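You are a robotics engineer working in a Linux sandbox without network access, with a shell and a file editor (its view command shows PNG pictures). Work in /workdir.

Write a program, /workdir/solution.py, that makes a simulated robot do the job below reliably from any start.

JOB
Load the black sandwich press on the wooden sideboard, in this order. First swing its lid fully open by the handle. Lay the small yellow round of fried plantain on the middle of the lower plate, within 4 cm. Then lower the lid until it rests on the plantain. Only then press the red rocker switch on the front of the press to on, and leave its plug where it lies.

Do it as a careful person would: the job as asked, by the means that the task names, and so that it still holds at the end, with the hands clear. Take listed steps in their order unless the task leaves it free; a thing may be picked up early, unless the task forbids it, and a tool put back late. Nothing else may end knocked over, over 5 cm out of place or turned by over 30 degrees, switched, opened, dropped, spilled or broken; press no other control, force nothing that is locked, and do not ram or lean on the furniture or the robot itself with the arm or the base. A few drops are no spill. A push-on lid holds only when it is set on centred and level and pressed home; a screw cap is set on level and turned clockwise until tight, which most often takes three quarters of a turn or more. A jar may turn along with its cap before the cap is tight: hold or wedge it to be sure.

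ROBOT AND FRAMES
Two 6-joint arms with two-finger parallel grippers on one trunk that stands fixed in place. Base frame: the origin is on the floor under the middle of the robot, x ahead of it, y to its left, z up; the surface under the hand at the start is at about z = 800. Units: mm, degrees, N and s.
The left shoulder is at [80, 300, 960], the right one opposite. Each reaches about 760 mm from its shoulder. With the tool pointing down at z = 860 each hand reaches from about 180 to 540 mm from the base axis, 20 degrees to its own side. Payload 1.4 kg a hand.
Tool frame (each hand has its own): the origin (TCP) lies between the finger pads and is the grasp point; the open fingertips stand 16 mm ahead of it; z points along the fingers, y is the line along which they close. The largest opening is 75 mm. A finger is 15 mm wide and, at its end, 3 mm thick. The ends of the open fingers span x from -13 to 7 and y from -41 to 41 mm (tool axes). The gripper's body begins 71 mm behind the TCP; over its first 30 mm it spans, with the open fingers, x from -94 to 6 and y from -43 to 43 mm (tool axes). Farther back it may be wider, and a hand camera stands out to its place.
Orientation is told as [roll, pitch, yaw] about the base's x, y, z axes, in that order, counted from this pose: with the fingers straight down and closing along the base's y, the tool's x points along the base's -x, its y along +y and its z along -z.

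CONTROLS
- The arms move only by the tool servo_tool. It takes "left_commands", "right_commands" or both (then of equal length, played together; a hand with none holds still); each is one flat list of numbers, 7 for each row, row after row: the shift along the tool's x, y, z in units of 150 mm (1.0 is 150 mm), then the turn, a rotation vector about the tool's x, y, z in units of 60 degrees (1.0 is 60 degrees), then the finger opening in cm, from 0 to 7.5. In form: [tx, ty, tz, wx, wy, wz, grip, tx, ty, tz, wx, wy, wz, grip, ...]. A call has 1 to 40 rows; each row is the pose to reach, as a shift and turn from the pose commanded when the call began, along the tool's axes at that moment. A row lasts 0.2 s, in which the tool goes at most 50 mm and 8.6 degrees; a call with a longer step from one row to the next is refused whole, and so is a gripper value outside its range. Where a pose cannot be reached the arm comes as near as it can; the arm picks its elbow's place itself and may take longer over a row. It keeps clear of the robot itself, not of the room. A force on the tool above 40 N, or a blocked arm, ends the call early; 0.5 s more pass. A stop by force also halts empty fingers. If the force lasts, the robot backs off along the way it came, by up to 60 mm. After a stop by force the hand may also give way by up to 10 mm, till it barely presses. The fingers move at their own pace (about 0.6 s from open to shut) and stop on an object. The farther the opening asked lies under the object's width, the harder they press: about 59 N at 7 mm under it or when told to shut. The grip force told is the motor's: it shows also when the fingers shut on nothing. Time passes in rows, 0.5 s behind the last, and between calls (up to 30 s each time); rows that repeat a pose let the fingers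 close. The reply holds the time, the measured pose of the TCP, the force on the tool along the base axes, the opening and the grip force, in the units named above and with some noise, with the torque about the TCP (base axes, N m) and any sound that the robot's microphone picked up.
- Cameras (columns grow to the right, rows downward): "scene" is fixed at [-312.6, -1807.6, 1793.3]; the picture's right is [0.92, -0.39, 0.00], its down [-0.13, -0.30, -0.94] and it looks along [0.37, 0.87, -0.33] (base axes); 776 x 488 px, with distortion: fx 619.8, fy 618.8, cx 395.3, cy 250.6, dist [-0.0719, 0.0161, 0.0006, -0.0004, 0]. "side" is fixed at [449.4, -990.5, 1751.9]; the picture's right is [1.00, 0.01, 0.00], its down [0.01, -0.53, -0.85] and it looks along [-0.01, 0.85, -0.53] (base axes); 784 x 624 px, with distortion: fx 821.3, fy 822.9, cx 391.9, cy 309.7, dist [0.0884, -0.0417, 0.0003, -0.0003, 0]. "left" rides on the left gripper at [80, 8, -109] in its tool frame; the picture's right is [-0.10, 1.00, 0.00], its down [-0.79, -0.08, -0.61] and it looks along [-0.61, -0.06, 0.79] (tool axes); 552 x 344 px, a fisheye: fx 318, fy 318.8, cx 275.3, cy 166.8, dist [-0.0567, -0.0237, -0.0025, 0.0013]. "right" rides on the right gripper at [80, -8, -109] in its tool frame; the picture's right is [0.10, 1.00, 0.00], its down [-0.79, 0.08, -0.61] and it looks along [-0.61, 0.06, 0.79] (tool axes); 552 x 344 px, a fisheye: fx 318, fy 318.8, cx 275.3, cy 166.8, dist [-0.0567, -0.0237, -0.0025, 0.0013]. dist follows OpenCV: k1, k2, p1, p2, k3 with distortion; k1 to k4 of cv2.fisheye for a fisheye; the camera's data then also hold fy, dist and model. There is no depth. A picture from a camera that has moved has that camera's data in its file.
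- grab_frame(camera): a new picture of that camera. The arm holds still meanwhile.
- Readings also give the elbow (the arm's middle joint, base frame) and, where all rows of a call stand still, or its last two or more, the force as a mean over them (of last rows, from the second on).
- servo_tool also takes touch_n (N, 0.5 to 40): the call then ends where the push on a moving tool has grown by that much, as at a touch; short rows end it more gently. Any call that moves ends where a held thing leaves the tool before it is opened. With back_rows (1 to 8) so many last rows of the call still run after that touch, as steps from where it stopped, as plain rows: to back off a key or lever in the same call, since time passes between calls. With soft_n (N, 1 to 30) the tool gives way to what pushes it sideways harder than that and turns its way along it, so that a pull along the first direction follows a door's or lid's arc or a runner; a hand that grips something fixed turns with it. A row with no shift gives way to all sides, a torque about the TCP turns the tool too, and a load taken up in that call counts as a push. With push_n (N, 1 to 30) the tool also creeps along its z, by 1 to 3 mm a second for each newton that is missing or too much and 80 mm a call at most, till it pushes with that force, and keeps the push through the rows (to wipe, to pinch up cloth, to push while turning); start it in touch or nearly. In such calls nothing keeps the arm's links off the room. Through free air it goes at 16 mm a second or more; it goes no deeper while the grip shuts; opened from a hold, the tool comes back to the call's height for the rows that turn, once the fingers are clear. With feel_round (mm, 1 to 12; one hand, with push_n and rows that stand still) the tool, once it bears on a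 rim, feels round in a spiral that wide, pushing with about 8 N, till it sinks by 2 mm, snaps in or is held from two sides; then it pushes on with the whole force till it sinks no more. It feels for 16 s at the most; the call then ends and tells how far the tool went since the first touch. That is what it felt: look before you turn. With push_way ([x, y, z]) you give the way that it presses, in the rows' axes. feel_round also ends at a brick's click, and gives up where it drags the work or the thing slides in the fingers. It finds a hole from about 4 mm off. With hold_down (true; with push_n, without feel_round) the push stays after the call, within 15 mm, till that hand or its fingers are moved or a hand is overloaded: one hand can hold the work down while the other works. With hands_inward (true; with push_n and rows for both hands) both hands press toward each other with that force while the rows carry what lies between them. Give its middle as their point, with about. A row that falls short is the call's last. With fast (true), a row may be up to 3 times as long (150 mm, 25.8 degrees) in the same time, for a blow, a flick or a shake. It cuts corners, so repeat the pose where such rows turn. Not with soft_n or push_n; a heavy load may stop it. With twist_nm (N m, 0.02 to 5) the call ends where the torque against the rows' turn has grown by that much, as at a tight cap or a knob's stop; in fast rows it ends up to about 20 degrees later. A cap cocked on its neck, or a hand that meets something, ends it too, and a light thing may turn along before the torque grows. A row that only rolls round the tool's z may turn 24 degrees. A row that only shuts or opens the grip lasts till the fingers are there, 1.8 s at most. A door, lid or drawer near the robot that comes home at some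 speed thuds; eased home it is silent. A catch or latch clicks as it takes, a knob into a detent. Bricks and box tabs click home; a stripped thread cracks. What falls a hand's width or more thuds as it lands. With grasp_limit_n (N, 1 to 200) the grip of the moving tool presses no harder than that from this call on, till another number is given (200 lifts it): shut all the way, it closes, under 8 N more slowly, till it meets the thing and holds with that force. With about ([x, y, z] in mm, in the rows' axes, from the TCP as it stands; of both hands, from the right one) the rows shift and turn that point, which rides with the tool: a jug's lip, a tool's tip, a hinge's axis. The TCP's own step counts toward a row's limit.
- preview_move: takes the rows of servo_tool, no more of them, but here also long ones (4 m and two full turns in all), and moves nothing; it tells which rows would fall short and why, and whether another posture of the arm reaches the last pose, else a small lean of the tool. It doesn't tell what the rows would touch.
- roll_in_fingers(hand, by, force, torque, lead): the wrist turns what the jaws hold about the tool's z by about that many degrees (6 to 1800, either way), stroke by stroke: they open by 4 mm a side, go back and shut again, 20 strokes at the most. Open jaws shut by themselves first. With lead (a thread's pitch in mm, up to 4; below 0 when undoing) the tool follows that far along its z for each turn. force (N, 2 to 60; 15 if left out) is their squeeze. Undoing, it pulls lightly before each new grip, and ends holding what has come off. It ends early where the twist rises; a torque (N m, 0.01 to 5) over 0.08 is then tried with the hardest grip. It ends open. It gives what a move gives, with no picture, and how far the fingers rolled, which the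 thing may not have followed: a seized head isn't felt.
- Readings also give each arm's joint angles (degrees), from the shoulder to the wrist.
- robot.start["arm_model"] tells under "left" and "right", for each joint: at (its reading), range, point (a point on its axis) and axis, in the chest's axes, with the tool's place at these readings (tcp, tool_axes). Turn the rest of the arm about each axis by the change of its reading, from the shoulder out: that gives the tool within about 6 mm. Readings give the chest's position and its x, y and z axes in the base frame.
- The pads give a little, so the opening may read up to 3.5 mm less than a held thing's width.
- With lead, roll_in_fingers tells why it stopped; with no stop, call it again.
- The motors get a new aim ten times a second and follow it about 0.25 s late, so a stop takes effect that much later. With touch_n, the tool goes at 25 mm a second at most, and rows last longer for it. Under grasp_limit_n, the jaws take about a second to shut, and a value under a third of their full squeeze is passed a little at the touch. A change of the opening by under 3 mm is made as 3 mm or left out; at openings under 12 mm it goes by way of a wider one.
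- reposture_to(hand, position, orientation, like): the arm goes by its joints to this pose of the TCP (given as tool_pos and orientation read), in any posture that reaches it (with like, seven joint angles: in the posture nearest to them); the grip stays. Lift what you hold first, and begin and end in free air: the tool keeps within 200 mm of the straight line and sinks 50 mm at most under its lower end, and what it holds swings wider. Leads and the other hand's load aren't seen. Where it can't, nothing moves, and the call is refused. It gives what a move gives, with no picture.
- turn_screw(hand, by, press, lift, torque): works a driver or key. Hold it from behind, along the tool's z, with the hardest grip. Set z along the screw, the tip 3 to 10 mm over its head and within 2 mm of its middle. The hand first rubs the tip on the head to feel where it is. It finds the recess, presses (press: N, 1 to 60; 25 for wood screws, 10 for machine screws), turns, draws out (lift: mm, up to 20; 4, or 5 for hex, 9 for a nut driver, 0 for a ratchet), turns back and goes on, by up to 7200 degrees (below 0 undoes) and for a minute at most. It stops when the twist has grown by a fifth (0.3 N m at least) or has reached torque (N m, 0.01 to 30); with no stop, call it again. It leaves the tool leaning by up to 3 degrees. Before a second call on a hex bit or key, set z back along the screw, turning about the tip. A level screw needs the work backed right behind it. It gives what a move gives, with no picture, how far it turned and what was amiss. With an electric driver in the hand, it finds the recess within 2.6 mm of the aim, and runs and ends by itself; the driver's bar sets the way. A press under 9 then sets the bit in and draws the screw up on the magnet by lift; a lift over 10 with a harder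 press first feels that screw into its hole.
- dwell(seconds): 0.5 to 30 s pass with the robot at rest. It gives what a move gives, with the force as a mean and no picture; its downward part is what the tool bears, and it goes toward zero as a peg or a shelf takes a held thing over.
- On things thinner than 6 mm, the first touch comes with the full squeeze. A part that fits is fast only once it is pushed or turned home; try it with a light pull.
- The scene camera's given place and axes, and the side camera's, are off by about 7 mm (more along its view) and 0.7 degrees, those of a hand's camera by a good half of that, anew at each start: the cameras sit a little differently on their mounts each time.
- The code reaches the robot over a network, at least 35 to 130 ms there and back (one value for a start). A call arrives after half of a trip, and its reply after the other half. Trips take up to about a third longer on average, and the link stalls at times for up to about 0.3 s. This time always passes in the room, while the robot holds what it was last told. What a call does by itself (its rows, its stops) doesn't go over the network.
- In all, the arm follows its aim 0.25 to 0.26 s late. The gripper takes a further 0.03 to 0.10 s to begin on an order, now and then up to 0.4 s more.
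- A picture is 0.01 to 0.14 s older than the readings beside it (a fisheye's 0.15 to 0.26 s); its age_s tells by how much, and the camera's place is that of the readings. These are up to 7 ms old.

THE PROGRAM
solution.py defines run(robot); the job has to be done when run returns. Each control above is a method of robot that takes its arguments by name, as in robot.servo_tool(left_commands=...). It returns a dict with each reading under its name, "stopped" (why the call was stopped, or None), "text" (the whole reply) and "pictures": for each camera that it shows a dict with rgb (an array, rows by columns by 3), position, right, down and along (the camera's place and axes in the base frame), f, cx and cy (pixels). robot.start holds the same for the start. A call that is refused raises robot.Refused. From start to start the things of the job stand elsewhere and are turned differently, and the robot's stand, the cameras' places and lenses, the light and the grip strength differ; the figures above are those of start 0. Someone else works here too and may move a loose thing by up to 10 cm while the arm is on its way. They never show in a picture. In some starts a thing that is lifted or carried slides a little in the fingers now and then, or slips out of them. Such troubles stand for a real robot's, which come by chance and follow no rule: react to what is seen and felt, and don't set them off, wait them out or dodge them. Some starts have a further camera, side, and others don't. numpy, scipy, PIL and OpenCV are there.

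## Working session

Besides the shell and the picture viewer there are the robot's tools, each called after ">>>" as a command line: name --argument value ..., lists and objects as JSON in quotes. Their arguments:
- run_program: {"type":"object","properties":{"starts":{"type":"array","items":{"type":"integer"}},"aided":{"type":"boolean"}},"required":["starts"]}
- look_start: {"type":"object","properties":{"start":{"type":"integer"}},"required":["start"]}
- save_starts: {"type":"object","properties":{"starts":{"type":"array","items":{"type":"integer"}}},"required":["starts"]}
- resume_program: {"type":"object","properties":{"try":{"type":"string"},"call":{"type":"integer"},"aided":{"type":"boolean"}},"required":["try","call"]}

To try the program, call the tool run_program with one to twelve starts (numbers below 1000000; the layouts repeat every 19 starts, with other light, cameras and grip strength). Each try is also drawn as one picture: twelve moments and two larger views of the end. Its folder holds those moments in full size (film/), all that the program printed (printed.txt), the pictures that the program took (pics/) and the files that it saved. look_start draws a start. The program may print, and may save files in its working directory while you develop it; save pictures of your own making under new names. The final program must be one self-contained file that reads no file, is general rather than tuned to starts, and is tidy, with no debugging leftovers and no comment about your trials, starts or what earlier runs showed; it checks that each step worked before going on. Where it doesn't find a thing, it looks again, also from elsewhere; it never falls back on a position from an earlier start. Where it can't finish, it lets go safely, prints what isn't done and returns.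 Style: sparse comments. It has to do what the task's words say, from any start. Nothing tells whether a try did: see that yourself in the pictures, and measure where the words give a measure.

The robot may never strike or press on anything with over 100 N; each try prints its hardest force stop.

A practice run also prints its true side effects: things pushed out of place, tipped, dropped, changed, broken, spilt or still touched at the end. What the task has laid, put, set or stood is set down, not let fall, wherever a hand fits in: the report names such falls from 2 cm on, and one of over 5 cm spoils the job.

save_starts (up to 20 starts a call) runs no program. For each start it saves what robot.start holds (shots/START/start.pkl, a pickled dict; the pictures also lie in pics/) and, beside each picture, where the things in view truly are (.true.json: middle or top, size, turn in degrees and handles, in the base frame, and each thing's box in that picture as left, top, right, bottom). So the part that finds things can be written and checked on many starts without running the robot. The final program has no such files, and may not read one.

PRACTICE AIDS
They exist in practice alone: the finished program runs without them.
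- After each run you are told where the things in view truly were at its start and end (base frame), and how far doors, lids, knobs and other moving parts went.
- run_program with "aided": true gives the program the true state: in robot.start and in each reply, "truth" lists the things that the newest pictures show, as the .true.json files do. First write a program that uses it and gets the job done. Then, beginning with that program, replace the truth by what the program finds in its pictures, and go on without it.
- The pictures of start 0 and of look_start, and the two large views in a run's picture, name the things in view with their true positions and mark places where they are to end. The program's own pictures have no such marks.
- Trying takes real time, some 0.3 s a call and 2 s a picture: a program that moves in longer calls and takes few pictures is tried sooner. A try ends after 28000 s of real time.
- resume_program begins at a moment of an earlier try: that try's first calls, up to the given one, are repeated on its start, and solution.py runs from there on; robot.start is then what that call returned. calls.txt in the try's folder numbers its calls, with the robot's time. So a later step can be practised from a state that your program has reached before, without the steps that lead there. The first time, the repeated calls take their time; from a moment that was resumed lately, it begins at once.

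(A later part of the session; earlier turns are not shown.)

View /workdir/runs/026_start2093/film.png

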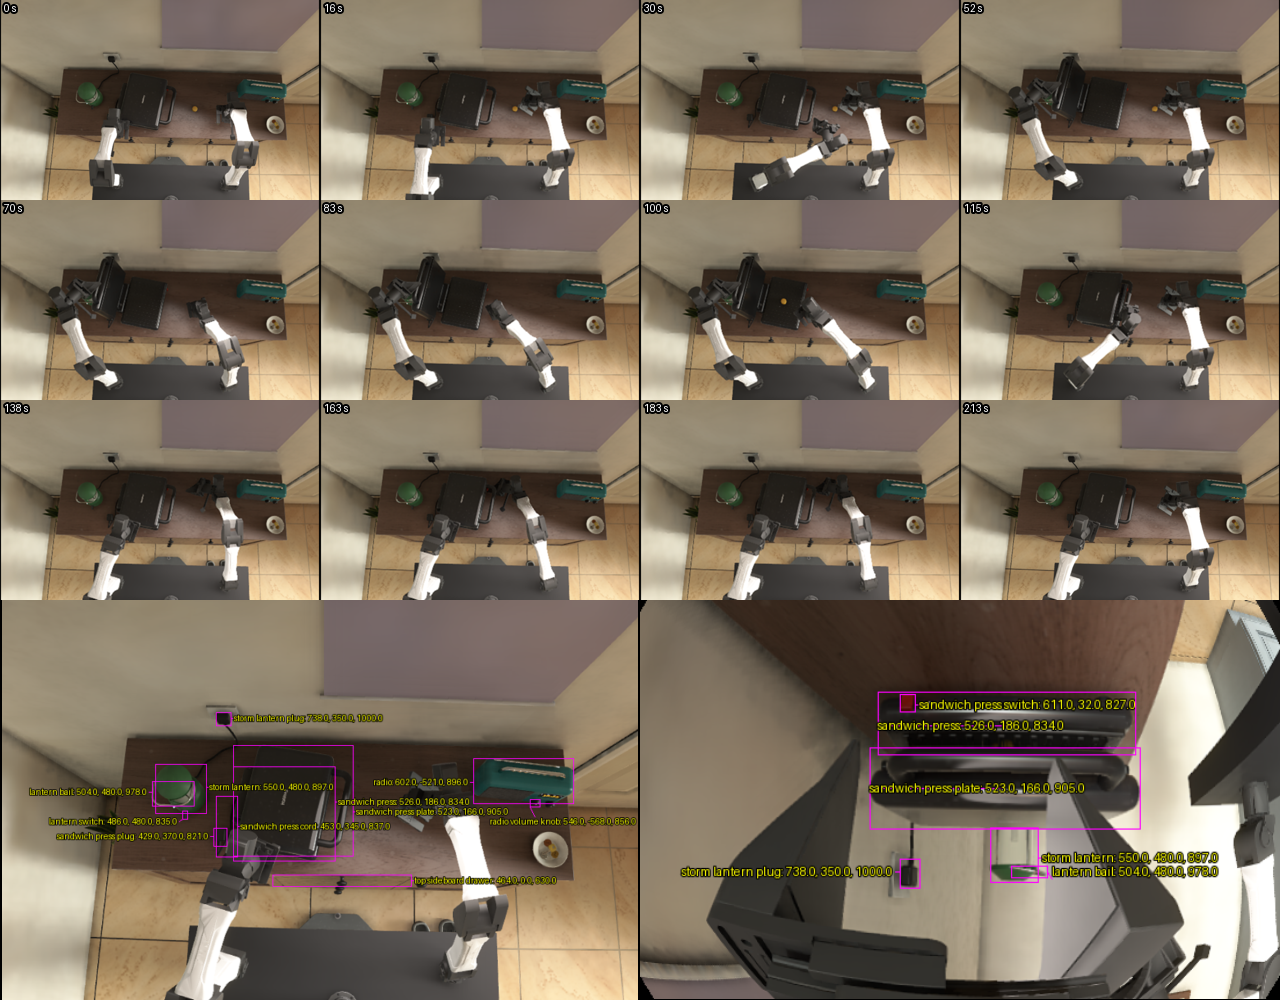

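>>> run_program --starts '[3802,5704,7605,9506,11408,13310,15211,17112,19013,20914,22818]'

```text
start 3802: the program ran to its end; ended at 166 s after 83 calls; force stops 0; side effects: none; picture: runs/027_start3802/film.png
truly, at the start (base frame, mm): sandwich press plate middle [522.0, 113.0, 893.0], turned to -0.0 degrees (shut 0.0, open 100.0); fried plantain round middle [349.0, -226.0, 811.0], turned 94.0 degrees; sandwich press switch middle [611.0, -19.0, 828.0], turned to -7.0 degrees (shut -7.0, open 7.0); sandwich press plug middle [429.0, 320.0, 821.0], turned -90.0 degrees; sandwich press cord middle [453.0, 294.0, 837.0]; lantern switch middle [486.0, 430.0, 835.0], turned to -0.0 degrees (shut 0.0, open 44.0); lantern bail middle [504.0, 430.0, 978.0], turned to 0.1 degrees (shut -80.0, open 80.0); storm lantern middle [550.0, 430.0, 897.0], turned -90.0 degrees; sandwich press middle [526.0, 135.0, 834.0], turned -10.0 degrees; radio middle [602.0, -571.0, 896.0], turned -95.0 degrees; radio volume knob middle [546.0, -618.0, 856.0], turned to 0.0 degrees (shut 0.0, open 270.0); coin middle [394.0, -654.0, 811.0], turned 129.0 degrees; top sideboard drawer middle [464.0, -50.0, 630.0], slid to 0.0 (shut 0.0, open 308.0); trinket dish middle [410.0, -670.0, 812.0], turned 90.0 degrees; door key middle [410.0, -670.0, 812.0], turned 120.0 degrees; coin middle [432.0, -670.0, 809.0], turned 170.0 degrees
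truly, at the end (base frame, mm): sandwich press plate middle [523.0, 115.0, 906.0], turned to 5.2 degrees (shut 0.0, open 100.0); fried plantain round middle [522.0, 118.0, 869.0], turned 121.0 degrees; sandwich press switch middle [611.0, -18.0, 827.0], turned to 7.0 degrees (shut -7.0, open 7.0); sandwich press cord middle [453.0, 294.0, 837.0]; sandwich press plug middle [429.0, 320.0, 821.0], turned -90.0 degrees; sandwich press middle [526.0, 136.0, 834.0], turned -10.0 degrees; lantern bail middle [504.0, 430.0, 978.0], turned to 0.1 degrees (shut -80.0, open 80.0); lantern switch middle [486.0, 430.0, 835.0], turned to -0.0 degrees (shut 0.0, open 44.0); radio middle [602.0, -571.0, 896.0], turned -95.0 degrees; storm lantern middle [550.0, 430.0, 897.0], turned -90.0 degrees; top sideboard drawer middle [464.0, -50.0, 630.0], slid to 0.0 (shut 0.0, open 308.0); radio volume knob middle [546.0, -618.0, 856.0], turned to 0.0 degrees (shut 0.0, open 270.0); storm lantern plug middle [738.0, 300.0, 1000.0], turned -90.0 degrees
truly, parts that move: sandwich press plate turns from 0 (shut) to 100 (open) degrees: -0 at the start, -0 to 100 on the way, 5.2 at the end; sandwich press switch turns from -7 (shut) to 7 (open) degrees: -7 at the start, -7 to 7 on the way, 7 at the end; lantern switch turns from 0 (shut) to 44 (open) degrees: -0 at the start, -0 to -0 on the way, -0 at the end; lantern bail turns from -80 (shut) to 80 (open) degrees: 0.1 at the start, 0.1 to 0.1 on the way, 0.1 at the end; radio volume knob turns from 0 (shut) to 270 (open) degrees: 0 at the start, 0 to 0 on the way, 0 at the end; top sideboard drawer slides from 0 (shut) to 308 (open) mm: 0 at the start, 0 to 0 on the way, 0 at the end; radio tuning knob turns from 0 (shut) to 270 (open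) degrees: 0 at the start, 0 to 0 on the way, 0 at the end; middle sideboard drawer slides from 0 (shut) to 308 (open) mm: 0 at the start, 0 to 0 on the way, 0 at the end
The press is loaded, shut on the plantain and switched on.

start 5704: the program ran to its end; ended at 160 s after 83 calls; force stops 0; side effects: none; picture: runs/027_start5704/film.png
truly, at the start (base frame, mm): sandwich press plate middle [472.0, 113.0, 893.0], turned to -0.0 degrees (shut 0.0, open 100.0); fried plantain round middle [442.0, -94.0, 811.0], turned 82.0 degrees; sandwich press switch middle [561.0, -19.0, 828.0], turned to -7.0 degrees (shut -7.0, open 7.0); sandwich press plug middle [379.0, 320.0, 821.0], turned -90.0 degrees; sandwich press cord middle [403.0, 294.0, 837.0]; lantern switch middle [436.0, 430.0, 835.0], turned to -0.0 degrees (shut 0.0, open 44.0); lantern bail middle [454.0, 430.0, 978.0], turned to 0.1 degrees (shut -80.0, open 80.0); storm lantern middle [500.0, 430.0, 897.0], turned -90.0 degrees; sandwich press middle [476.0, 135.0, 834.0], turned -10.0 degrees; radio middle [552.0, -571.0, 896.0], turned -95.0 degrees; radio volume knob middle [496.0, -618.0, 856.0], turned to 0.0 degrees (shut 0.0, open 270.0); storm lantern cord middle [642.0, 335.0, 845.0]; top sideboard drawer middle [414.0, -50.0, 630.0], slid to 0.0 (shut 0.0, open 308.0); coin middle [344.0, -654.0, 811.0], turned 129.0 degrees; coin middle [382.0, -670.0, 809.0], turned 170.0 degrees; radio tuning knob middle [492.0, -665.0, 856.0], turned to 0.0 degrees (shut 0.0, open 270.0)
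truly, at the end (base frame, mm): sandwich press plate middle [473.0, 115.0, 906.0], turned to 5.2 degrees (shut 0.0, open 100.0); fried plantain round middle [470.0, 119.0, 869.0], turned 99.0 degrees; sandwich press switch middle [561.0, -18.0, 827.0], turned to 7.0 degrees (shut -7.0, open 7.0); sandwich press cord middle [403.0, 294.0, 837.0]; sandwich press plug middle [379.0, 320.0, 821.0], turned -90.0 degrees; sandwich press middle [476.0, 136.0, 834.0], turned -10.0 degrees; lantern bail middle [454.0, 430.0, 978.0], turned to 0.1 degrees (shut -80.0, open 80.0); radio middle [552.0, -571.0, 896.0], turned -95.0 degrees; lantern switch middle [436.0, 430.0, 835.0], turned to -0.0 degrees (shut 0.0, open 44.0); storm lantern middle [500.0, 430.0, 897.0], turned -90.0 degrees; top sideboard drawer middle [414.0, -50.0, 630.0], slid to 0.0 (shut 0.0, open 308.0); radio volume knob middle [496.0, -618.0, 856.0], turned to 0.0 degrees (shut 0.0, open 270.0); storm lantern plug middle [688.0, 300.0, 1000.0], turned -90.0 degrees
truly, parts that move: sandwich press plate turns from 0 (shut) to 100 (open) degrees: -0 at the start, -0 to 100 on the way, 5.2 at the end; sandwich press switch turns from -7 (shut) to 7 (open) degrees: -7 at the start, -7 to 7 on the way, 7 at the end; lantern switch turns from 0 (shut) to 44 (open) degrees: -0 at the start, -0 to -0 on the way, -0 at the end; lantern bail turns from -80 (shut) to 80 (open) degrees: 0.1 at the start, 0.1 to 0.1 on the way, 0.1 at the end; radio volume knob turns from 0 (shut) to 270 (open) degrees: 0 at the start, 0 to 0 on the way, 0 at the end; top sideboard drawer slides from 0 (shut) to 308 (open) mm: 0 at the start, 0 to 0 on the way, 0 at the end; radio tuning knob turns from 0 (shut) to 270 (open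) degrees: 0 at the start, 0 to 0 on the way, 0 at the end; middle sideboard drawer slides from 0 (shut) to 308 (open) mm: 0 at the start, 0 to 0 on the way, 0 at the end
The press is loaded, shut on the plantain and switched on.

start 7605: the program ran to its end; ended at 171 s after 88 calls; force stops 0; side effects: none; picture: runs/027_start7605/film.png
truly, at the start (base frame, mm): sandwich press plate middle [472.0, 113.0, 893.0], turned to -0.0 degrees (shut 0.0, open 100.0); fried plantain round middle [487.0, -182.0, 811.0], turned -61.0 degrees; sandwich press switch middle [561.0, -19.0, 828.0], turned to -7.0 degrees (shut -7.0, open 7.0); sandwich press plug middle [379.0, 320.0, 821.0], turned -90.0 degrees; sandwich press cord middle [403.0, 294.0, 837.0]; lantern switch middle [436.0, 430.0, 835.0], turned to -0.0 degrees (shut 0.0, open 44.0); lantern bail middle [454.0, 430.0, 978.0], turned to 0.1 degrees (shut -80.0, open 80.0); storm lantern middle [500.0, 430.0, 897.0], turned -90.0 degrees; radio middle [552.0, -571.0, 896.0], turned -95.0 degrees; sandwich press middle [476.0, 135.0, 834.0], turned -10.0 degrees; radio volume knob middle [496.0, -618.0, 856.0], turned to 0.0 degrees (shut 0.0, open 270.0); top sideboard drawer middle [414.0, -50.0, 630.0], slid to 0.0 (shut 0.0, open 308.0); storm lantern cord middle [642.0, 335.0, 845.0]; radio tuning knob middle [492.0, -665.0, 856.0], turned to 0.0 degrees (shut 0.0, open 270.0); trinket dish middle [360.0, -670.0, 812.0], turned 90.0 degrees; storm lantern plug middle [688.0, 300.0, 1000.0], turned -90.0 degrees
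truly, at the end (base frame, mm): sandwich press plate middle [473.0, 115.0, 906.0], turned to 5.2 degrees (shut 0.0, open 100.0); fried plantain round middle [473.0, 118.0, 869.0], turned -31.0 degrees; sandwich press switch middle [561.0, -18.0, 827.0], turned to 7.0 degrees (shut -7.0, open 7.0); sandwich press cord middle [403.0, 295.0, 837.0]; sandwich press plug middle [379.0, 320.0, 821.0], turned -90.0 degrees; sandwich press middle [476.0, 136.0, 834.0], turned -10.0 degrees; lantern bail middle [454.0, 430.0, 978.0], turned to 0.1 degrees (shut -80.0, open 80.0); radio middle [552.0, -571.0, 896.0], turned -95.0 degrees; lantern switch middle [436.0, 430.0, 835.0], turned to -0.0 degrees (shut 0.0, open 44.0); storm lantern middle [500.0, 430.0, 897.0], turned -90.0 degrees; top sideboard drawer middle [414.0, -50.0, 630.0], slid to 0.0 (shut 0.0, open 308.0); radio volume knob middle [496.0, -618.0, 856.0], turned to 0.0 degrees (shut 0.0, open 270.0); storm lantern plug middle [688.0, 300.0, 1000.0], turned -90.0 degrees
truly, parts that move: sandwich press plate turns from 0 (shut) to 100 (open) degrees: -0 at the start, -0 to 100 on the way, 5.2 at the end; sandwich press switch turns from -7 (shut) to 7 (open) degrees: -7 at the start, -7 to 7 on the way, 7 at the end; lantern switch turns from 0 (shut) to 44 (open) degrees: -0 at the start, -0 to -0 on the way, -0 at the end; lantern bail turns from -80 (shut) to 80 (open) degrees: 0.1 at the start, 0.1 to 0.1 on the way, 0.1 at the end; radio volume knob turns from 0 (shut) to 270 (open) degrees: 0 at the start, 0 to 0 on the way, 0 at the end; top sideboard drawer slides from 0 (shut) to 308 (open) mm: 0 at the start, 0 to 0 on the way, 0 at the end; radio tuning knob turns from 0 (shut) to 270 (open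) degrees: 0 at the start, 0 to 0 on the way, 0 at the end; middle sideboard drawer slides from 0 (shut) to 308 (open) mm: 0 at the start, 0 to 0 on the way, 0 at the end
The press is loaded, shut on the plantain and switched on.

start 9506: the program ran to its end; ended at 166 s after 90 calls; force stops 0; side effects: none; picture: runs/027_start9506/film.png
truly, at the start (base frame, mm): sandwich press plate middle [522.0, 113.0, 893.0], turned to -0.0 degrees (shut 0.0, open 100.0); fried plantain round middle [340.0, -233.0, 811.0], turned -86.0 degrees; sandwich press switch middle [611.0, -19.0, 828.0], turned to -7.0 degrees (shut -7.0, open 7.0); sandwich press plug middle [429.0, 320.0, 821.0], turned -90.0 degrees; sandwich press cord middle [453.0, 294.0, 837.0]; lantern switch middle [486.0, 430.0, 835.0], turned to -0.0 degrees (shut 0.0, open 44.0); lantern bail middle [504.0, 430.0, 978.0], turned to 0.1 degrees (shut -80.0, open 80.0); storm lantern middle [550.0, 430.0, 897.0], turned -90.0 degrees; sandwich press middle [526.0, 135.0, 834.0], turned -10.0 degrees; radio middle [602.0, -571.0, 896.0], turned -95.0 degrees; radio volume knob middle [546.0, -618.0, 856.0], turned to 0.0 degrees (shut 0.0, open 270.0); coin middle [394.0, -654.0, 811.0], turned 129.0 degrees; top sideboard drawer middle [464.0, -50.0, 630.0], slid to 0.0 (shut 0.0, open 308.0); trinket dish middle [410.0, -670.0, 812.0], turned 90.0 degrees; door key middle [410.0, -670.0, 812.0], turned 120.0 degrees; coin middle [432.0, -670.0, 809.0], turned 170.0 degrees
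truly, at the end (base frame, mm): sandwich press plate middle [523.0, 115.0, 906.0], turned to 5.3 degrees (shut 0.0, open 100.0); fried plantain round middle [523.0, 122.0, 869.0], turned -58.0 degrees; sandwich press switch middle [611.0, -18.0, 827.0], turned to 7.0 degrees (shut -7.0, open 7.0); sandwich press cord middle [453.0, 294.0, 837.0]; sandwich press plug middle [429.0, 320.0, 821.0], turned -90.0 degrees; sandwich press middle [526.0, 136.0, 834.0], turned -10.0 degrees; lantern bail middle [504.0, 430.0, 978.0], turned to 0.1 degrees (shut -80.0, open 80.0); radio middle [602.0, -571.0, 896.0], turned -95.0 degrees; lantern switch middle [486.0, 430.0, 835.0], turned to -0.0 degrees (shut 0.0, open 44.0); storm lantern middle [550.0, 430.0, 897.0], turned -90.0 degrees; top sideboard drawer middle [464.0, -50.0, 630.0], slid to 0.0 (shut 0.0, open 308.0); radio volume knob middle [546.0, -618.0, 856.0], turned to 0.0 degrees (shut 0.0, open 270.0); storm lantern plug middle [738.0, 300.0, 1000.0], turned -90.0 degrees
truly, parts that move: sandwich press plate turns from 0 (shut) to 100 (open) degrees: -0 at the start, -0 to 100 on the way, 5.3 at the end; sandwich press switch turns from -7 (shut) to 7 (open) degrees: -7 at the start, -7 to 7 on the way, 7 at the end; lantern switch turns from 0 (shut) to 44 (open) degrees: -0 at the start, -0 to -0 on the way, -0 at the end; lantern bail turns from -80 (shut) to 80 (open) degrees: 0.1 at the start, 0.1 to 0.1 on the way, 0.1 at the end; radio volume knob turns from 0 (shut) to 270 (open) degrees: 0 at the start, 0 to 0 on the way, 0 at the end; top sideboard drawer slides from 0 (shut) to 308 (open) mm: 0 at the start, 0 to 0 on the way, 0 at the end; radio tuning knob turns from 0 (shut) to 270 (open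) degrees: 0 at the start, 0 to 0 on the way, 0 at the end; middle sideboard drawer slides from 0 (shut) to 308 (open) mm: 0 at the start, 0 to 0 on the way, 0 at the end
The press is loaded, shut on the plantain and switched on.

start 11408: the program ran to its end; ended at 159 s after 82 calls; force stops 0; side effects: none; picture: runs/027_start11408/film.png
truly, at the start (base frame, mm): sandwich press plate middle [522.0, 113.0, 893.0], turned to -0.0 degrees (shut 0.0, open 100.0); fried plantain round middle [505.0, -172.0, 811.0], turned 135.0 degrees; sandwich press switch middle [611.0, -19.0, 828.0], turned to -7.0 degrees (shut -7.0, open 7.0); sandwich press plug middle [429.0, 320.0, 821.0], turned -90.0 degrees; sandwich press cord middle [453.0, 294.0, 837.0]; lantern switch middle [486.0, 430.0, 835.0], turned to -0.0 degrees (shut 0.0, open 44.0); lantern bail middle [504.0, 430.0, 978.0], turned to 0.1 degrees (shut -80.0, open 80.0); storm lantern middle [550.0, 430.0, 897.0], turned -90.0 degrees; sandwich press middle [526.0, 135.0, 834.0], turned -10.0 degrees; radio middle [602.0, -571.0, 896.0], turned -95.0 degrees; radio volume knob middle [546.0, -618.0, 856.0], turned to 0.0 degrees (shut 0.0, open 270.0); top sideboard drawer middle [464.0, -50.0, 630.0], slid to 0.0 (shut 0.0, open 308.0); trinket dish middle [410.0, -670.0, 812.0], turned 90.0 degrees; coin middle [432.0, -670.0, 809.0], turned 170.0 degrees; storm lantern cord middle [692.0, 335.0, 845.0]; radio tuning knob middle [542.0, -665.0, 856.0], turned to 0.0 degrees (shut 0.0, open 270.0)
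truly, at the end (base frame, mm): sandwich press plate middle [523.0, 115.0, 905.0], turned to 5.1 degrees (shut 0.0, open 100.0); fried plantain round middle [520.0, 119.0, 869.0], turned 160.0 degrees; sandwich press switch middle [611.0, -18.0, 827.0], turned to 7.0 degrees (shut -7.0, open 7.0); sandwich press cord middle [453.0, 294.0, 837.0]; sandwich press middle [526.0, 136.0, 834.0], turned -10.0 degrees; lantern bail middle [504.0, 430.0, 978.0], turned to 0.1 degrees (shut -80.0, open 80.0); radio middle [602.0, -571.0, 896.0], turned -95.0 degrees; lantern switch middle [486.0, 430.0, 835.0], turned to -0.0 degrees (shut 0.0, open 44.0); storm lantern middle [550.0, 430.0, 897.0], turned -90.0 degrees; top sideboard drawer middle [464.0, -50.0, 630.0], slid to 0.0 (shut 0.0, open 308.0); radio volume knob middle [546.0, -618.0, 856.0], turned to 0.0 degrees (shut 0.0, open 270.0); storm lantern plug middle [738.0, 300.0, 1000.0], turned -90.0 degrees
truly, parts that move: sandwich press plate turns from 0 (shut) to 100 (open) degrees: -0 at the start, -0 to 100 on the way, 5.1 at the end; sandwich press switch turns from -7 (shut) to 7 (open) degrees: -7 at the start, -7 to 7 on the way, 7 at the end; lantern switch turns from 0 (shut) to 44 (open) degrees: -0 at the start, -0 to -0 on the way, -0 at the end; lantern bail turns from -80 (shut) to 80 (open) degrees: 0.1 at the start, 0.1 to 0.1 on the way, 0.1 at the end; radio volume knob turns from 0 (shut) to 270 (open) degrees: 0 at the start, 0 to 0 on the way, 0 at the end; top sideboard drawer slides from 0 (shut) to 308 (open) mm: 0 at the start, 0 to 0 on the way, 0 at the end; radio tuning knob turns from 0 (shut) to 270 (open) degrees: 0 at the start, 0 to 0 on the way, 0 at the end
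The press is loaded, shut on the plantain and switched on.

start 13310: the program ran to its end; ended at 165 s after 85 calls; force stops 0; side effects: none; picture: runs/027_start13310/film.png
truly, at the start (base frame, mm): sandwich press plate middle [522.0, 163.0, 893.0], turned to -0.0 degrees (shut 0.0, open 100.0); fried plantain round middle [442.0, -223.0, 811.0], turned 147.0 degrees; sandwich press switch middle [611.0, 31.0, 828.0], turned to -7.0 degrees (shut -7.0, open 7.0); sandwich press plug middle [429.0, 370.0, 821.0], turned -90.0 degrees; sandwich press cord middle [453.0, 344.0, 837.0]; sandwich press middle [526.0, 185.0, 834.0], turned -10.0 degrees; lantern switch middle [486.0, 480.0, 835.0], turned to -0.0 degrees (shut 0.0, open 44.0); lantern bail middle [504.0, 480.0, 978.0], turned to 0.1 degrees (shut -80.0, open 80.0); radio middle [602.0, -521.0, 896.0], turned -95.0 degrees; storm lantern middle [550.0, 480.0, 897.0], turned -90.0 degrees; radio volume knob middle [546.0, -568.0, 856.0], turned to 0.0 degrees (shut 0.0, open 270.0); coin middle [394.0, -604.0, 811.0], turned 129.0 degrees; trinket dish middle [410.0, -620.0, 812.0], turned 90.0 degrees; door key middle [410.0, -620.0, 812.0], turned 120.0 degrees; coin middle [432.0, -620.0, 809.0], turned 170.0 degrees; radio tuning knob middle [542.0, -615.0, 856.0], turned to 0.0 degrees (shut 0.0, open 270.0)
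truly, at the end (base frame, mm): sandwich press plate middle [523.0, 166.0, 905.0], turned to 5.1 degrees (shut 0.0, open 100.0); fried plantain round middle [521.0, 170.0, 869.0], turned -179.0 degrees; sandwich press switch middle [611.0, 32.0, 827.0], turned to 7.0 degrees (shut -7.0, open 7.0); sandwich press cord middle [453.0, 345.0, 837.0]; sandwich press plug middle [429.0, 370.0, 821.0], turned -90.0 degrees; sandwich press middle [526.0, 186.0, 834.0], turned -10.0 degrees; lantern bail middle [504.0, 480.0, 978.0], turned to 0.1 degrees (shut -80.0, open 80.0); lantern switch middle [486.0, 480.0, 835.0], turned to -0.0 degrees (shut 0.0, open 44.0); radio middle [602.0, -521.0, 896.0], turned -95.0 degrees; storm lantern middle [550.0, 480.0, 897.0], turned -90.0 degrees; top sideboard drawer middle [464.0, 0.0, 630.0], slid to 0.0 (shut 0.0, open 308.0); radio volume knob middle [546.0, -568.0, 856.0], turned to 0.0 degrees (shut 0.0, open 270.0); storm lantern plug middle [738.0, 350.0, 1000.0], turned -90.0 degrees
truly, parts that move: sandwich press plate turns from 0 (shut) to 100 (open) degrees: -0 at the start, -0 to 100 on the way, 5.1 at the end; sandwich press switch turns from -7 (shut) to 7 (open) degrees: -7 at the start, -7 to 7 on the way, 7 at the end; lantern switch turns from 0 (shut) to 44 (open) degrees: -0 at the start, -0 to -0 on the way, -0 at the end; lantern bail turns from -80 (shut) to 80 (open) degrees: 0.1 at the start, 0.1 to 0.1 on the way, 0.1 at the end; radio volume knob turns from 0 (shut) to 270 (open) degrees: 0 at the start, 0 to 0 on the way, 0 at the end; radio tuning knob turns from 0 (shut) to 270 (open) degrees: 0 at the start, 0 to 0 on the way, 0 at the end; top sideboard drawer slides from 0 (shut) to 308 (open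) mm: 0 at the start, 0 to 0 on the way, 0 at the end; middle sideboard drawer slides from 0 (shut) to 308 (open) mm: 0 at the start, 0 to 0 on the way, 0 at the end
The press is loaded, shut on the plantain and switched on.

start 15211: the program ran to its end; ended at 167 s after 85 calls; force stops 0; side effects: none; picture: runs/027_start15211/film.png
truly, at the start (base frame, mm): sandwich press plate middle [472.0, 113.0, 893.0], turned to -0.0 degrees (shut 0.0, open 100.0); fried plantain round middle [399.0, -190.0, 811.0], turned -137.0 degrees; sandwich press switch middle [561.0, -19.0, 828.0], turned to -7.0 degrees (shut -7.0, open 7.0); sandwich press plug middle [379.0, 320.0, 821.0], turned -90.0 degrees; sandwich press cord middle [403.0, 294.0, 837.0]; lantern switch middle [436.0, 430.0, 835.0], turned to -0.0 degrees (shut 0.0, open 44.0); lantern bail middle [454.0, 430.0, 978.0], turned to 0.1 degrees (shut -80.0, open 80.0); storm lantern middle [500.0, 430.0, 897.0], turned -90.0 degrees; sandwich press middle [476.0, 135.0, 834.0], turned -10.0 degrees; radio middle [552.0, -571.0, 896.0], turned -95.0 degrees; radio volume knob middle [496.0, -618.0, 856.0], turned to 0.0 degrees (shut 0.0, open 270.0); storm lantern cord middle [642.0, 335.0, 845.0]; top sideboard drawer middle [414.0, -50.0, 630.0], slid to 0.0 (shut 0.0, open 308.0); radio tuning knob middle [492.0, -665.0, 856.0], turned to 0.0 degrees (shut 0.0, open 270.0); trinket dish middle [360.0, -670.0, 812.0], turned 90.0 degrees; storm lantern plug middle [688.0, 300.0, 1000.0], turned -90.0 degrees
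truly, at the end (base frame, mm): sandwich press plate middle [473.0, 115.0, 905.0], turned to 4.9 degrees (shut 0.0, open 100.0); fried plantain round middle [472.0, 122.0, 869.0], turned -110.0 degrees; sandwich press switch middle [561.0, -18.0, 827.0], turned to 7.0 degrees (shut -7.0, open 7.0); sandwich press cord middle [403.0, 294.0, 837.0]; sandwich press plug middle [379.0, 320.0, 821.0], turned -90.0 degrees; sandwich press middle [476.0, 136.0, 834.0], turned -10.0 degrees; lantern bail middle [454.0, 430.0, 978.0], turned to 0.1 degrees (shut -80.0, open 80.0); lantern switch middle [436.0, 430.0, 835.0], turned to -0.0 degrees (shut 0.0, open 44.0); radio middle [552.0, -571.0, 896.0], turned -95.0 degrees; storm lantern middle [500.0, 430.0, 897.0], turned -90.0 degrees; top sideboard drawer middle [414.0, -50.0, 630.0], slid to 0.0 (shut 0.0, open 308.0); radio volume knob middle [496.0, -618.0, 856.0], turned to 0.0 degrees (shut 0.0, open 270.0); storm lantern plug middle [688.0, 300.0, 1000.0], turned -90.0 degrees
truly, parts that move: sandwich press plate turns from 0 (shut) to 100 (open) degrees: -0 at the start, -0 to 100 on the way, 4.9 at the end; sandwich press switch turns from -7 (shut) to 7 (open) degrees: -7 at the start, -7 to 7 on the way, 7 at the end; lantern switch turns from 0 (shut) to 44 (open) degrees: -0 at the start, -0 to -0 on the way, -0 at the end; lantern bail turns from -80 (shut) to 80 (open) degrees: 0.1 at the start, 0.1 to 0.1 on the way, 0.1 at the end; radio volume knob turns from 0 (shut) to 270 (open) degrees: 0 at the start, 0 to 0 on the way, 0 at the end; top sideboard drawer slides from 0 (shut) to 308 (open) mm: 0 at the start, 0 to 0 on the way, 0 at the end; radio tuning knob turns from 0 (shut) to 270 (open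) degrees: 0 at the start, 0 to 0 on the way, 0 at the end; middle sideboard drawer slides from 0 (shut) to 308 (open) mm: 0 at the start, 0 to 0 on the way, 0 at the end
The press is loaded, shut on the plantain and switched on.

start 17112: the program ran to its end; ended at 160 s after 85 calls; force stops 0; side effects: none; picture: runs/027_start17112/film.png
truly, at the start (base frame, mm): sandwich press plate middle [522.0, 113.0, 893.0], turned to -0.0 degrees (shut 0.0, open 100.0); fried plantain round middle [448.0, -165.0, 811.0], turned -139.0 degrees; sandwich press switch middle [611.0, -19.0, 828.0], turned to -7.0 degrees (shut -7.0, open 7.0); sandwich press plug middle [429.0, 320.0, 821.0], turned -90.0 degrees; sandwich press cord middle [453.0, 294.0, 837.0]; lantern switch middle [486.0, 430.0, 835.0], turned to -0.0 degrees (shut 0.0, open 44.0); lantern bail middle [504.0, 430.0, 978.0], turned to 0.1 degrees (shut -80.0, open 80.0); storm lantern middle [550.0, 430.0, 897.0], turned -90.0 degrees; sandwich press middle [526.0, 135.0, 834.0], turned -10.0 degrees; radio middle [602.0, -571.0, 896.0], turned -95.0 degrees; radio volume knob middle [546.0, -618.0, 856.0], turned to 0.0 degrees (shut 0.0, open 270.0); coin middle [394.0, -654.0, 811.0], turned 129.0 degrees; top sideboard drawer middle [464.0, -50.0, 630.0], slid to 0.0 (shut 0.0, open 308.0); trinket dish middle [410.0, -670.0, 812.0], turned 90.0 degrees; door key middle [410.0, -670.0, 812.0], turned 120.0 degrees; coin middle [432.0, -670.0, 809.0], turned 170.0 degrees
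truly, at the end (base frame, mm): sandwich press plate middle [523.0, 117.0, 906.0], turned to 5.2 degrees (shut 0.0, open 100.0); fried plantain round middle [525.0, 123.0, 869.0], turned -115.0 degrees; sandwich press switch middle [613.0, -16.0, 827.0], turned to 7.0 degrees (shut -7.0, open 7.0); sandwich press cord middle [452.0, 295.0, 837.0]; sandwich press middle [526.0, 137.0, 834.0], turned -9.0 degrees; lantern bail middle [504.0, 430.0, 978.0], turned to 0.1 degrees (shut -80.0, open 80.0); radio middle [602.0, -571.0, 896.0], turned -95.0 degrees; lantern switch middle [486.0, 430.0, 835.0], turned to -0.0 degrees (shut 0.0, open 44.0); storm lantern middle [550.0, 430.0, 897.0], turned -90.0 degrees; top sideboard drawer middle [464.0, -50.0, 630.0], slid to 0.0 (shut 0.0, open 308.0); radio volume knob middle [546.0, -618.0, 856.0], turned to 0.0 degrees (shut 0.0, open 270.0); storm lantern plug middle [738.0, 300.0, 1000.0], turned -90.0 degrees
truly, parts that move: sandwich press plate turns from 0 (shut) to 100 (open) degrees: -0 at the start, -0 to 100 on the way, 5.2 at the end; sandwich press switch turns from -7 (shut) to 7 (open) degrees: -7 at the start, -7 to 7 on the way, 7 at the end; lantern switch turns from 0 (shut) to 44 (open) degrees: -0 at the start, -0 to -0 on the way, -0 at the end; lantern bail turns from -80 (shut) to 80 (open) degrees: 0.1 at the start, 0.1 to 0.1 on the way, 0.1 at the end; radio volume knob turns from 0 (shut) to 270 (open) degrees: 0 at the start, 0 to 0 on the way, 0 at the end; top sideboard drawer slides from 0 (shut) to 308 (open) mm: 0 at the start, 0 to 0 on the way, 0 at the end; radio tuning knob turns from 0 (shut) to 270 (open) degrees: 0 at the start, 0 to 0 on the way, 0 at the end; middle sideboard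 drawer slides from 0 (shut) to 308 (open) mm: 0 at the start, 0 to 0 on the way, 0 at the end
The press is loaded, shut on the plantain and switched on.

start 19013: the program ran to its end; ended at 160 s after 83 calls; force stops 0; side effects: none; picture: runs/027_start19013/film.png
truly, at the start (base frame, mm): sandwich press plate middle [522.0, 113.0, 893.0], turned to -0.0 degrees (shut 0.0, open 100.0); fried plantain round middle [383.0, -227.0, 811.0], turned 13.0 degrees; sandwich press switch middle [611.0, -19.0, 828.0], turned to -7.0 degrees (shut -7.0, open 7.0); sandwich press plug middle [429.0, 320.0, 821.0], turned -90.0 degrees; sandwich press cord middle [453.0, 294.0, 837.0]; lantern switch middle [486.0, 430.0, 835.0], turned to -0.0 degrees (shut 0.0, open 44.0); lantern bail middle [504.0, 430.0, 978.0], turned to 0.1 degrees (shut -80.0, open 80.0); storm lantern middle [550.0, 430.0, 897.0], turned -90.0 degrees; sandwich press middle [526.0, 135.0, 834.0], turned -10.0 degrees; radio middle [602.0, -571.0, 896.0], turned -95.0 degrees; radio volume knob middle [546.0, -618.0, 856.0], turned to 0.0 degrees (shut 0.0, open 270.0); coin middle [394.0, -654.0, 811.0], turned 129.0 degrees; top sideboard drawer middle [464.0, -50.0, 630.0], slid to 0.0 (shut 0.0, open 308.0); trinket dish middle [410.0, -670.0, 812.0], turned 90.0 degrees; door key middle [410.0, -670.0, 812.0], turned 120.0 degrees; coin middle [432.0, -670.0, 809.0], turned 170.0 degrees
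truly, at the end (base frame, mm): sandwich press plate middle [523.0, 115.0, 905.0], turned to 5.1 degrees (shut 0.0, open 100.0); fried plantain round middle [519.0, 115.0, 869.0], turned 49.0 degrees; sandwich press switch middle [611.0, -18.0, 827.0], turned to 7.0 degrees (shut -7.0, open 7.0); sandwich press cord middle [453.0, 295.0, 837.0]; sandwich press plug middle [429.0, 320.0, 821.0], turned -90.0 degrees; sandwich press middle [526.0, 136.0, 834.0], turned -10.0 degrees; lantern bail middle [504.0, 430.0, 978.0], turned to 0.1 degrees (shut -80.0, open 80.0); radio middle [602.0, -571.0, 896.0], turned -95.0 degrees; lantern switch middle [486.0, 430.0, 835.0], turned to -0.0 degrees (shut 0.0, open 44.0); storm lantern middle [550.0, 430.0, 897.0], turned -90.0 degrees; top sideboard drawer middle [464.0, -50.0, 630.0], slid to 0.0 (shut 0.0, open 308.0); radio volume knob middle [546.0, -618.0, 856.0], turned to 0.0 degrees (shut 0.0, open 270.0); storm lantern plug middle [738.0, 300.0, 1000.0], turned -90.0 degrees
truly, parts that move: sandwich press plate turns from 0 (shut) to 100 (open) degrees: -0 at the start, -0 to 100 on the way, 5.1 at the end; sandwich press switch turns from -7 (shut) to 7 (open) degrees: -7 at the start, -7 to 7 on the way, 7 at the end; lantern switch turns from 0 (shut) to 44 (open) degrees: -0 at the start, -0 to -0 on the way, -0 at the end; lantern bail turns from -80 (shut) to 80 (open) degrees: 0.1 at the start, 0.1 to 0.1 on the way, 0.1 at the end; radio volume knob turns from 0 (shut) to 270 (open) degrees: 0 at the start, 0 to 0 on the way, 0 at the end; top sideboard drawer slides from 0 (shut) to 308 (open) mm: 0 at the start, 0 to 0 on the way, 0 at the end; radio tuning knob turns from 0 (shut) to 270 (open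) degrees: 0 at the start, 0 to 0 on the way, 0 at the end; middle sideboard drawer slides from 0 (shut) to 308 (open) mm: 0 at the start, 0 to 0 on the way, 0 at the end
The press is loaded, shut on the plantain and switched on.

start 20914: the program ran to its end; ended at 161 s after 84 calls; force stops 0; side effects: none; picture: runs/027_start20914/film.png
truly, at the start (base frame, mm): sandwich press plate middle [522.0, 113.0, 893.0], turned to -0.0 degrees (shut 0.0, open 100.0); fried plantain round middle [433.0, -267.0, 811.0], turned -49.0 degrees; sandwich press switch middle [611.0, -19.0, 828.0], turned to -7.0 degrees (shut -7.0, open 7.0); sandwich press plug middle [429.0, 320.0, 821.0], turned -90.0 degrees; sandwich press cord middle [453.0, 294.0, 837.0]; lantern switch middle [486.0, 430.0, 835.0], turned to -0.0 degrees (shut 0.0, open 44.0); lantern bail middle [504.0, 430.0, 978.0], turned to 0.1 degrees (shut -80.0, open 80.0); storm lantern middle [550.0, 430.0, 897.0], turned -90.0 degrees; sandwich press middle [526.0, 135.0, 834.0], turned -10.0 degrees; radio middle [602.0, -571.0, 896.0], turned -95.0 degrees; radio volume knob middle [546.0, -618.0, 856.0], turned to 0.0 degrees (shut 0.0, open 270.0); coin middle [394.0, -654.0, 811.0], turned 129.0 degrees; top sideboard drawer middle [464.0, -50.0, 630.0], slid to 0.0 (shut 0.0, open 308.0); trinket dish middle [410.0, -670.0, 812.0], turned 90.0 degrees; door key middle [410.0, -670.0, 812.0], turned 120.0 degrees; coin middle [432.0, -670.0, 809.0], turned 170.0 degrees
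truly, at the end (base frame, mm): sandwich press plate middle [523.0, 115.0, 905.0], turned to 5.0 degrees (shut 0.0, open 100.0); fried plantain round middle [520.0, 118.0, 869.0], turned -11.0 degrees; sandwich press switch middle [611.0, -18.0, 827.0], turned to 7.0 degrees (shut -7.0, open 7.0); sandwich press cord middle [453.0, 295.0, 837.0]; sandwich press plug middle [429.0, 320.0, 821.0], turned -90.0 degrees; sandwich press middle [526.0, 136.0, 834.0], turned -10.0 degrees; lantern bail middle [504.0, 430.0, 978.0], turned to 0.1 degrees (shut -80.0, open 80.0); radio middle [602.0, -571.0, 896.0], turned -95.0 degrees; lantern switch middle [486.0, 430.0, 835.0], turned to -0.0 degrees (shut 0.0, open 44.0); storm lantern middle [550.0, 430.0, 897.0], turned -90.0 degrees; top sideboard drawer middle [464.0, -50.0, 630.0], slid to 0.0 (shut 0.0, open 308.0); radio volume knob middle [546.0, -618.0, 856.0], turned to 0.0 degrees (shut 0.0, open 270.0); storm lantern plug middle [738.0, 300.0, 1000.0], turned -90.0 degrees
truly, parts that move: sandwich press plate turns from 0 (shut) to 100 (open) degrees: -0 at the start, -0 to 100 on the way, 5 at the end; sandwich press switch turns from -7 (shut) to 7 (open) degrees: -7 at the start, -7 to 7 on the way, 7 at the end; lantern switch turns from 0 (shut) to 44 (open) degrees: -0 at the start, -0 to -0 on the way, -0 at the end; lantern bail turns from -80 (shut) to 80 (open) degrees: 0.1 at the start, 0.1 to 0.1 on the way, 0.1 at the end; radio volume knob turns from 0 (shut) to 270 (open) degrees: 0 at the start, 0 to 0 on the way, 0 at the end; top sideboard drawer slides from 0 (shut) to 308 (open) mm: 0 at the start, 0 to 0 on the way, 0 at the end; radio tuning knob turns from 0 (shut) to 270 (open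) degrees: 0 at the start, 0 to 0 on the way, 0 at the end; middle sideboard drawer slides from 0 (shut) to 308 (open) mm: 0 at the start, 0 to 0 on the way, 0 at the end
The press is loaded, shut on the plantain and switched on.

start 22818: the program ran to its end; ended at 164 s after 87 calls; force stops 0; side effects: none; picture: runs/027_start22818/film.png
truly, at the start (base frame, mm): sandwich press plate middle [472.0, 63.0, 893.0], turned to -0.0 degrees (shut 0.0, open 100.0); fried plantain round middle [374.0, -207.0, 811.0], turned 55.0 degrees; sandwich press switch middle [561.0, -69.0, 828.0], turned to -7.0 degrees (shut -7.0, open 7.0); sandwich press plug middle [379.0, 270.0, 821.0], turned -90.0 degrees; sandwich press cord middle [403.0, 244.0, 837.0]; lantern bail middle [454.0, 380.0, 978.0], turned to 0.1 degrees (shut -80.0, open 80.0); storm lantern middle [500.0, 380.0, 897.0], turned -90.0 degrees; sandwich press middle [476.0, 85.0, 834.0], turned -10.0 degrees; top sideboard drawer middle [414.0, -100.0, 630.0], slid to 0.0 (shut 0.0, open 308.0); storm lantern cord middle [642.0, 285.0, 845.0]; radio middle [552.0, -621.0, 896.0], turned -95.0 degrees; radio volume knob middle [496.0, -668.0, 856.0], turned to 0.0 degrees (shut 0.0, open 270.0); storm lantern plug middle [688.0, 250.0, 1000.0], turned -90.0 degrees; coin middle [344.0, -704.0, 811.0], turned 129.0 degrees; radio tuning knob middle [492.0, -715.0, 856.0], turned to 0.0 degrees (shut 0.0, open 270.0); coin middle [382.0, -720.0, 809.0], turned 170.0 degrees
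truly, at the end (base frame, mm): sandwich press plate middle [473.0, 65.0, 905.0], turned to 5.1 degrees (shut 0.0, open 100.0); fried plantain round middle [475.0, 69.0, 869.0], turned 81.0 degrees; sandwich press switch middle [561.0, -68.0, 827.0], turned to 7.0 degrees (shut -7.0, open 7.0); sandwich press cord middle [403.0, 244.0, 837.0]; sandwich press middle [476.0, 86.0, 834.0], turned -10.0 degrees; lantern bail middle [454.0, 380.0, 978.0], turned to 0.1 degrees (shut -80.0, open 80.0); radio middle [552.0, -621.0, 896.0], turned -95.0 degrees; storm lantern middle [500.0, 380.0, 897.0], turned -90.0 degrees; top sideboard drawer middle [414.0, -100.0, 630.0], slid to 0.0 (shut 0.0, open 308.0); radio volume knob middle [496.0, -668.0, 856.0], turned to 0.0 degrees (shut 0.0, open 270.0); storm lantern plug middle [688.0, 250.0, 1000.0], turned -90.0 degrees
truly, parts that move: sandwich press plate turns from 0 (shut) to 100 (open) degrees: -0 at the start, -0 to 100 on the way, 5.1 at the end; sandwich press switch turns from -7 (shut) to 7 (open) degrees: -7 at the start, -7 to 7 on the way, 7 at the end; lantern bail turns from -80 (shut) to 80 (open) degrees: 0.1 at the start, 0.1 to 0.1 on the way, 0.1 at the end; top sideboard drawer slides from 0 (shut) to 308 (open) mm: 0 at the start, 0 to 0 on the way, 0 at the end; radio volume knob turns from 0 (shut) to 270 (open) degrees: 0 at the start, 0 to 0 on the way, 0 at the end; radio tuning knob turns from 0 (shut) to 270 (open) degrees: 0 at the start, 0 to 0 on the way, 0 at the end; lantern switch turns from 0 (shut) to 44 (open) degrees: -0 at the start, -0 to -0 on the way, -0 at the end; middle sideboard drawer slides from 0 (shut) to 308 (open) mm: 0 at the start, 0 to 0 on the way, 0 at the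 end
The press is loaded, shut on the plantain and switched on.
```

```bash
cd /workdir && cat part1.py part2.py | cmp - solution.py && echo same && grep -E "^(import|from) " solution.py && cat runs/02[67]_*/printed.txt | sort | uniq -c
```

```text
same
import itertools
from collections import namedtuple
import cv2
import numpy as np
from scipy.linalg import block_diag
from scipy.ndimage import map_coordinates
from scipy.spatial.transform import Rotation
     23 The press is loaded, shut on the plantain and switched on.
      1 Trying again to switch the press on: the switch did not go over.
```

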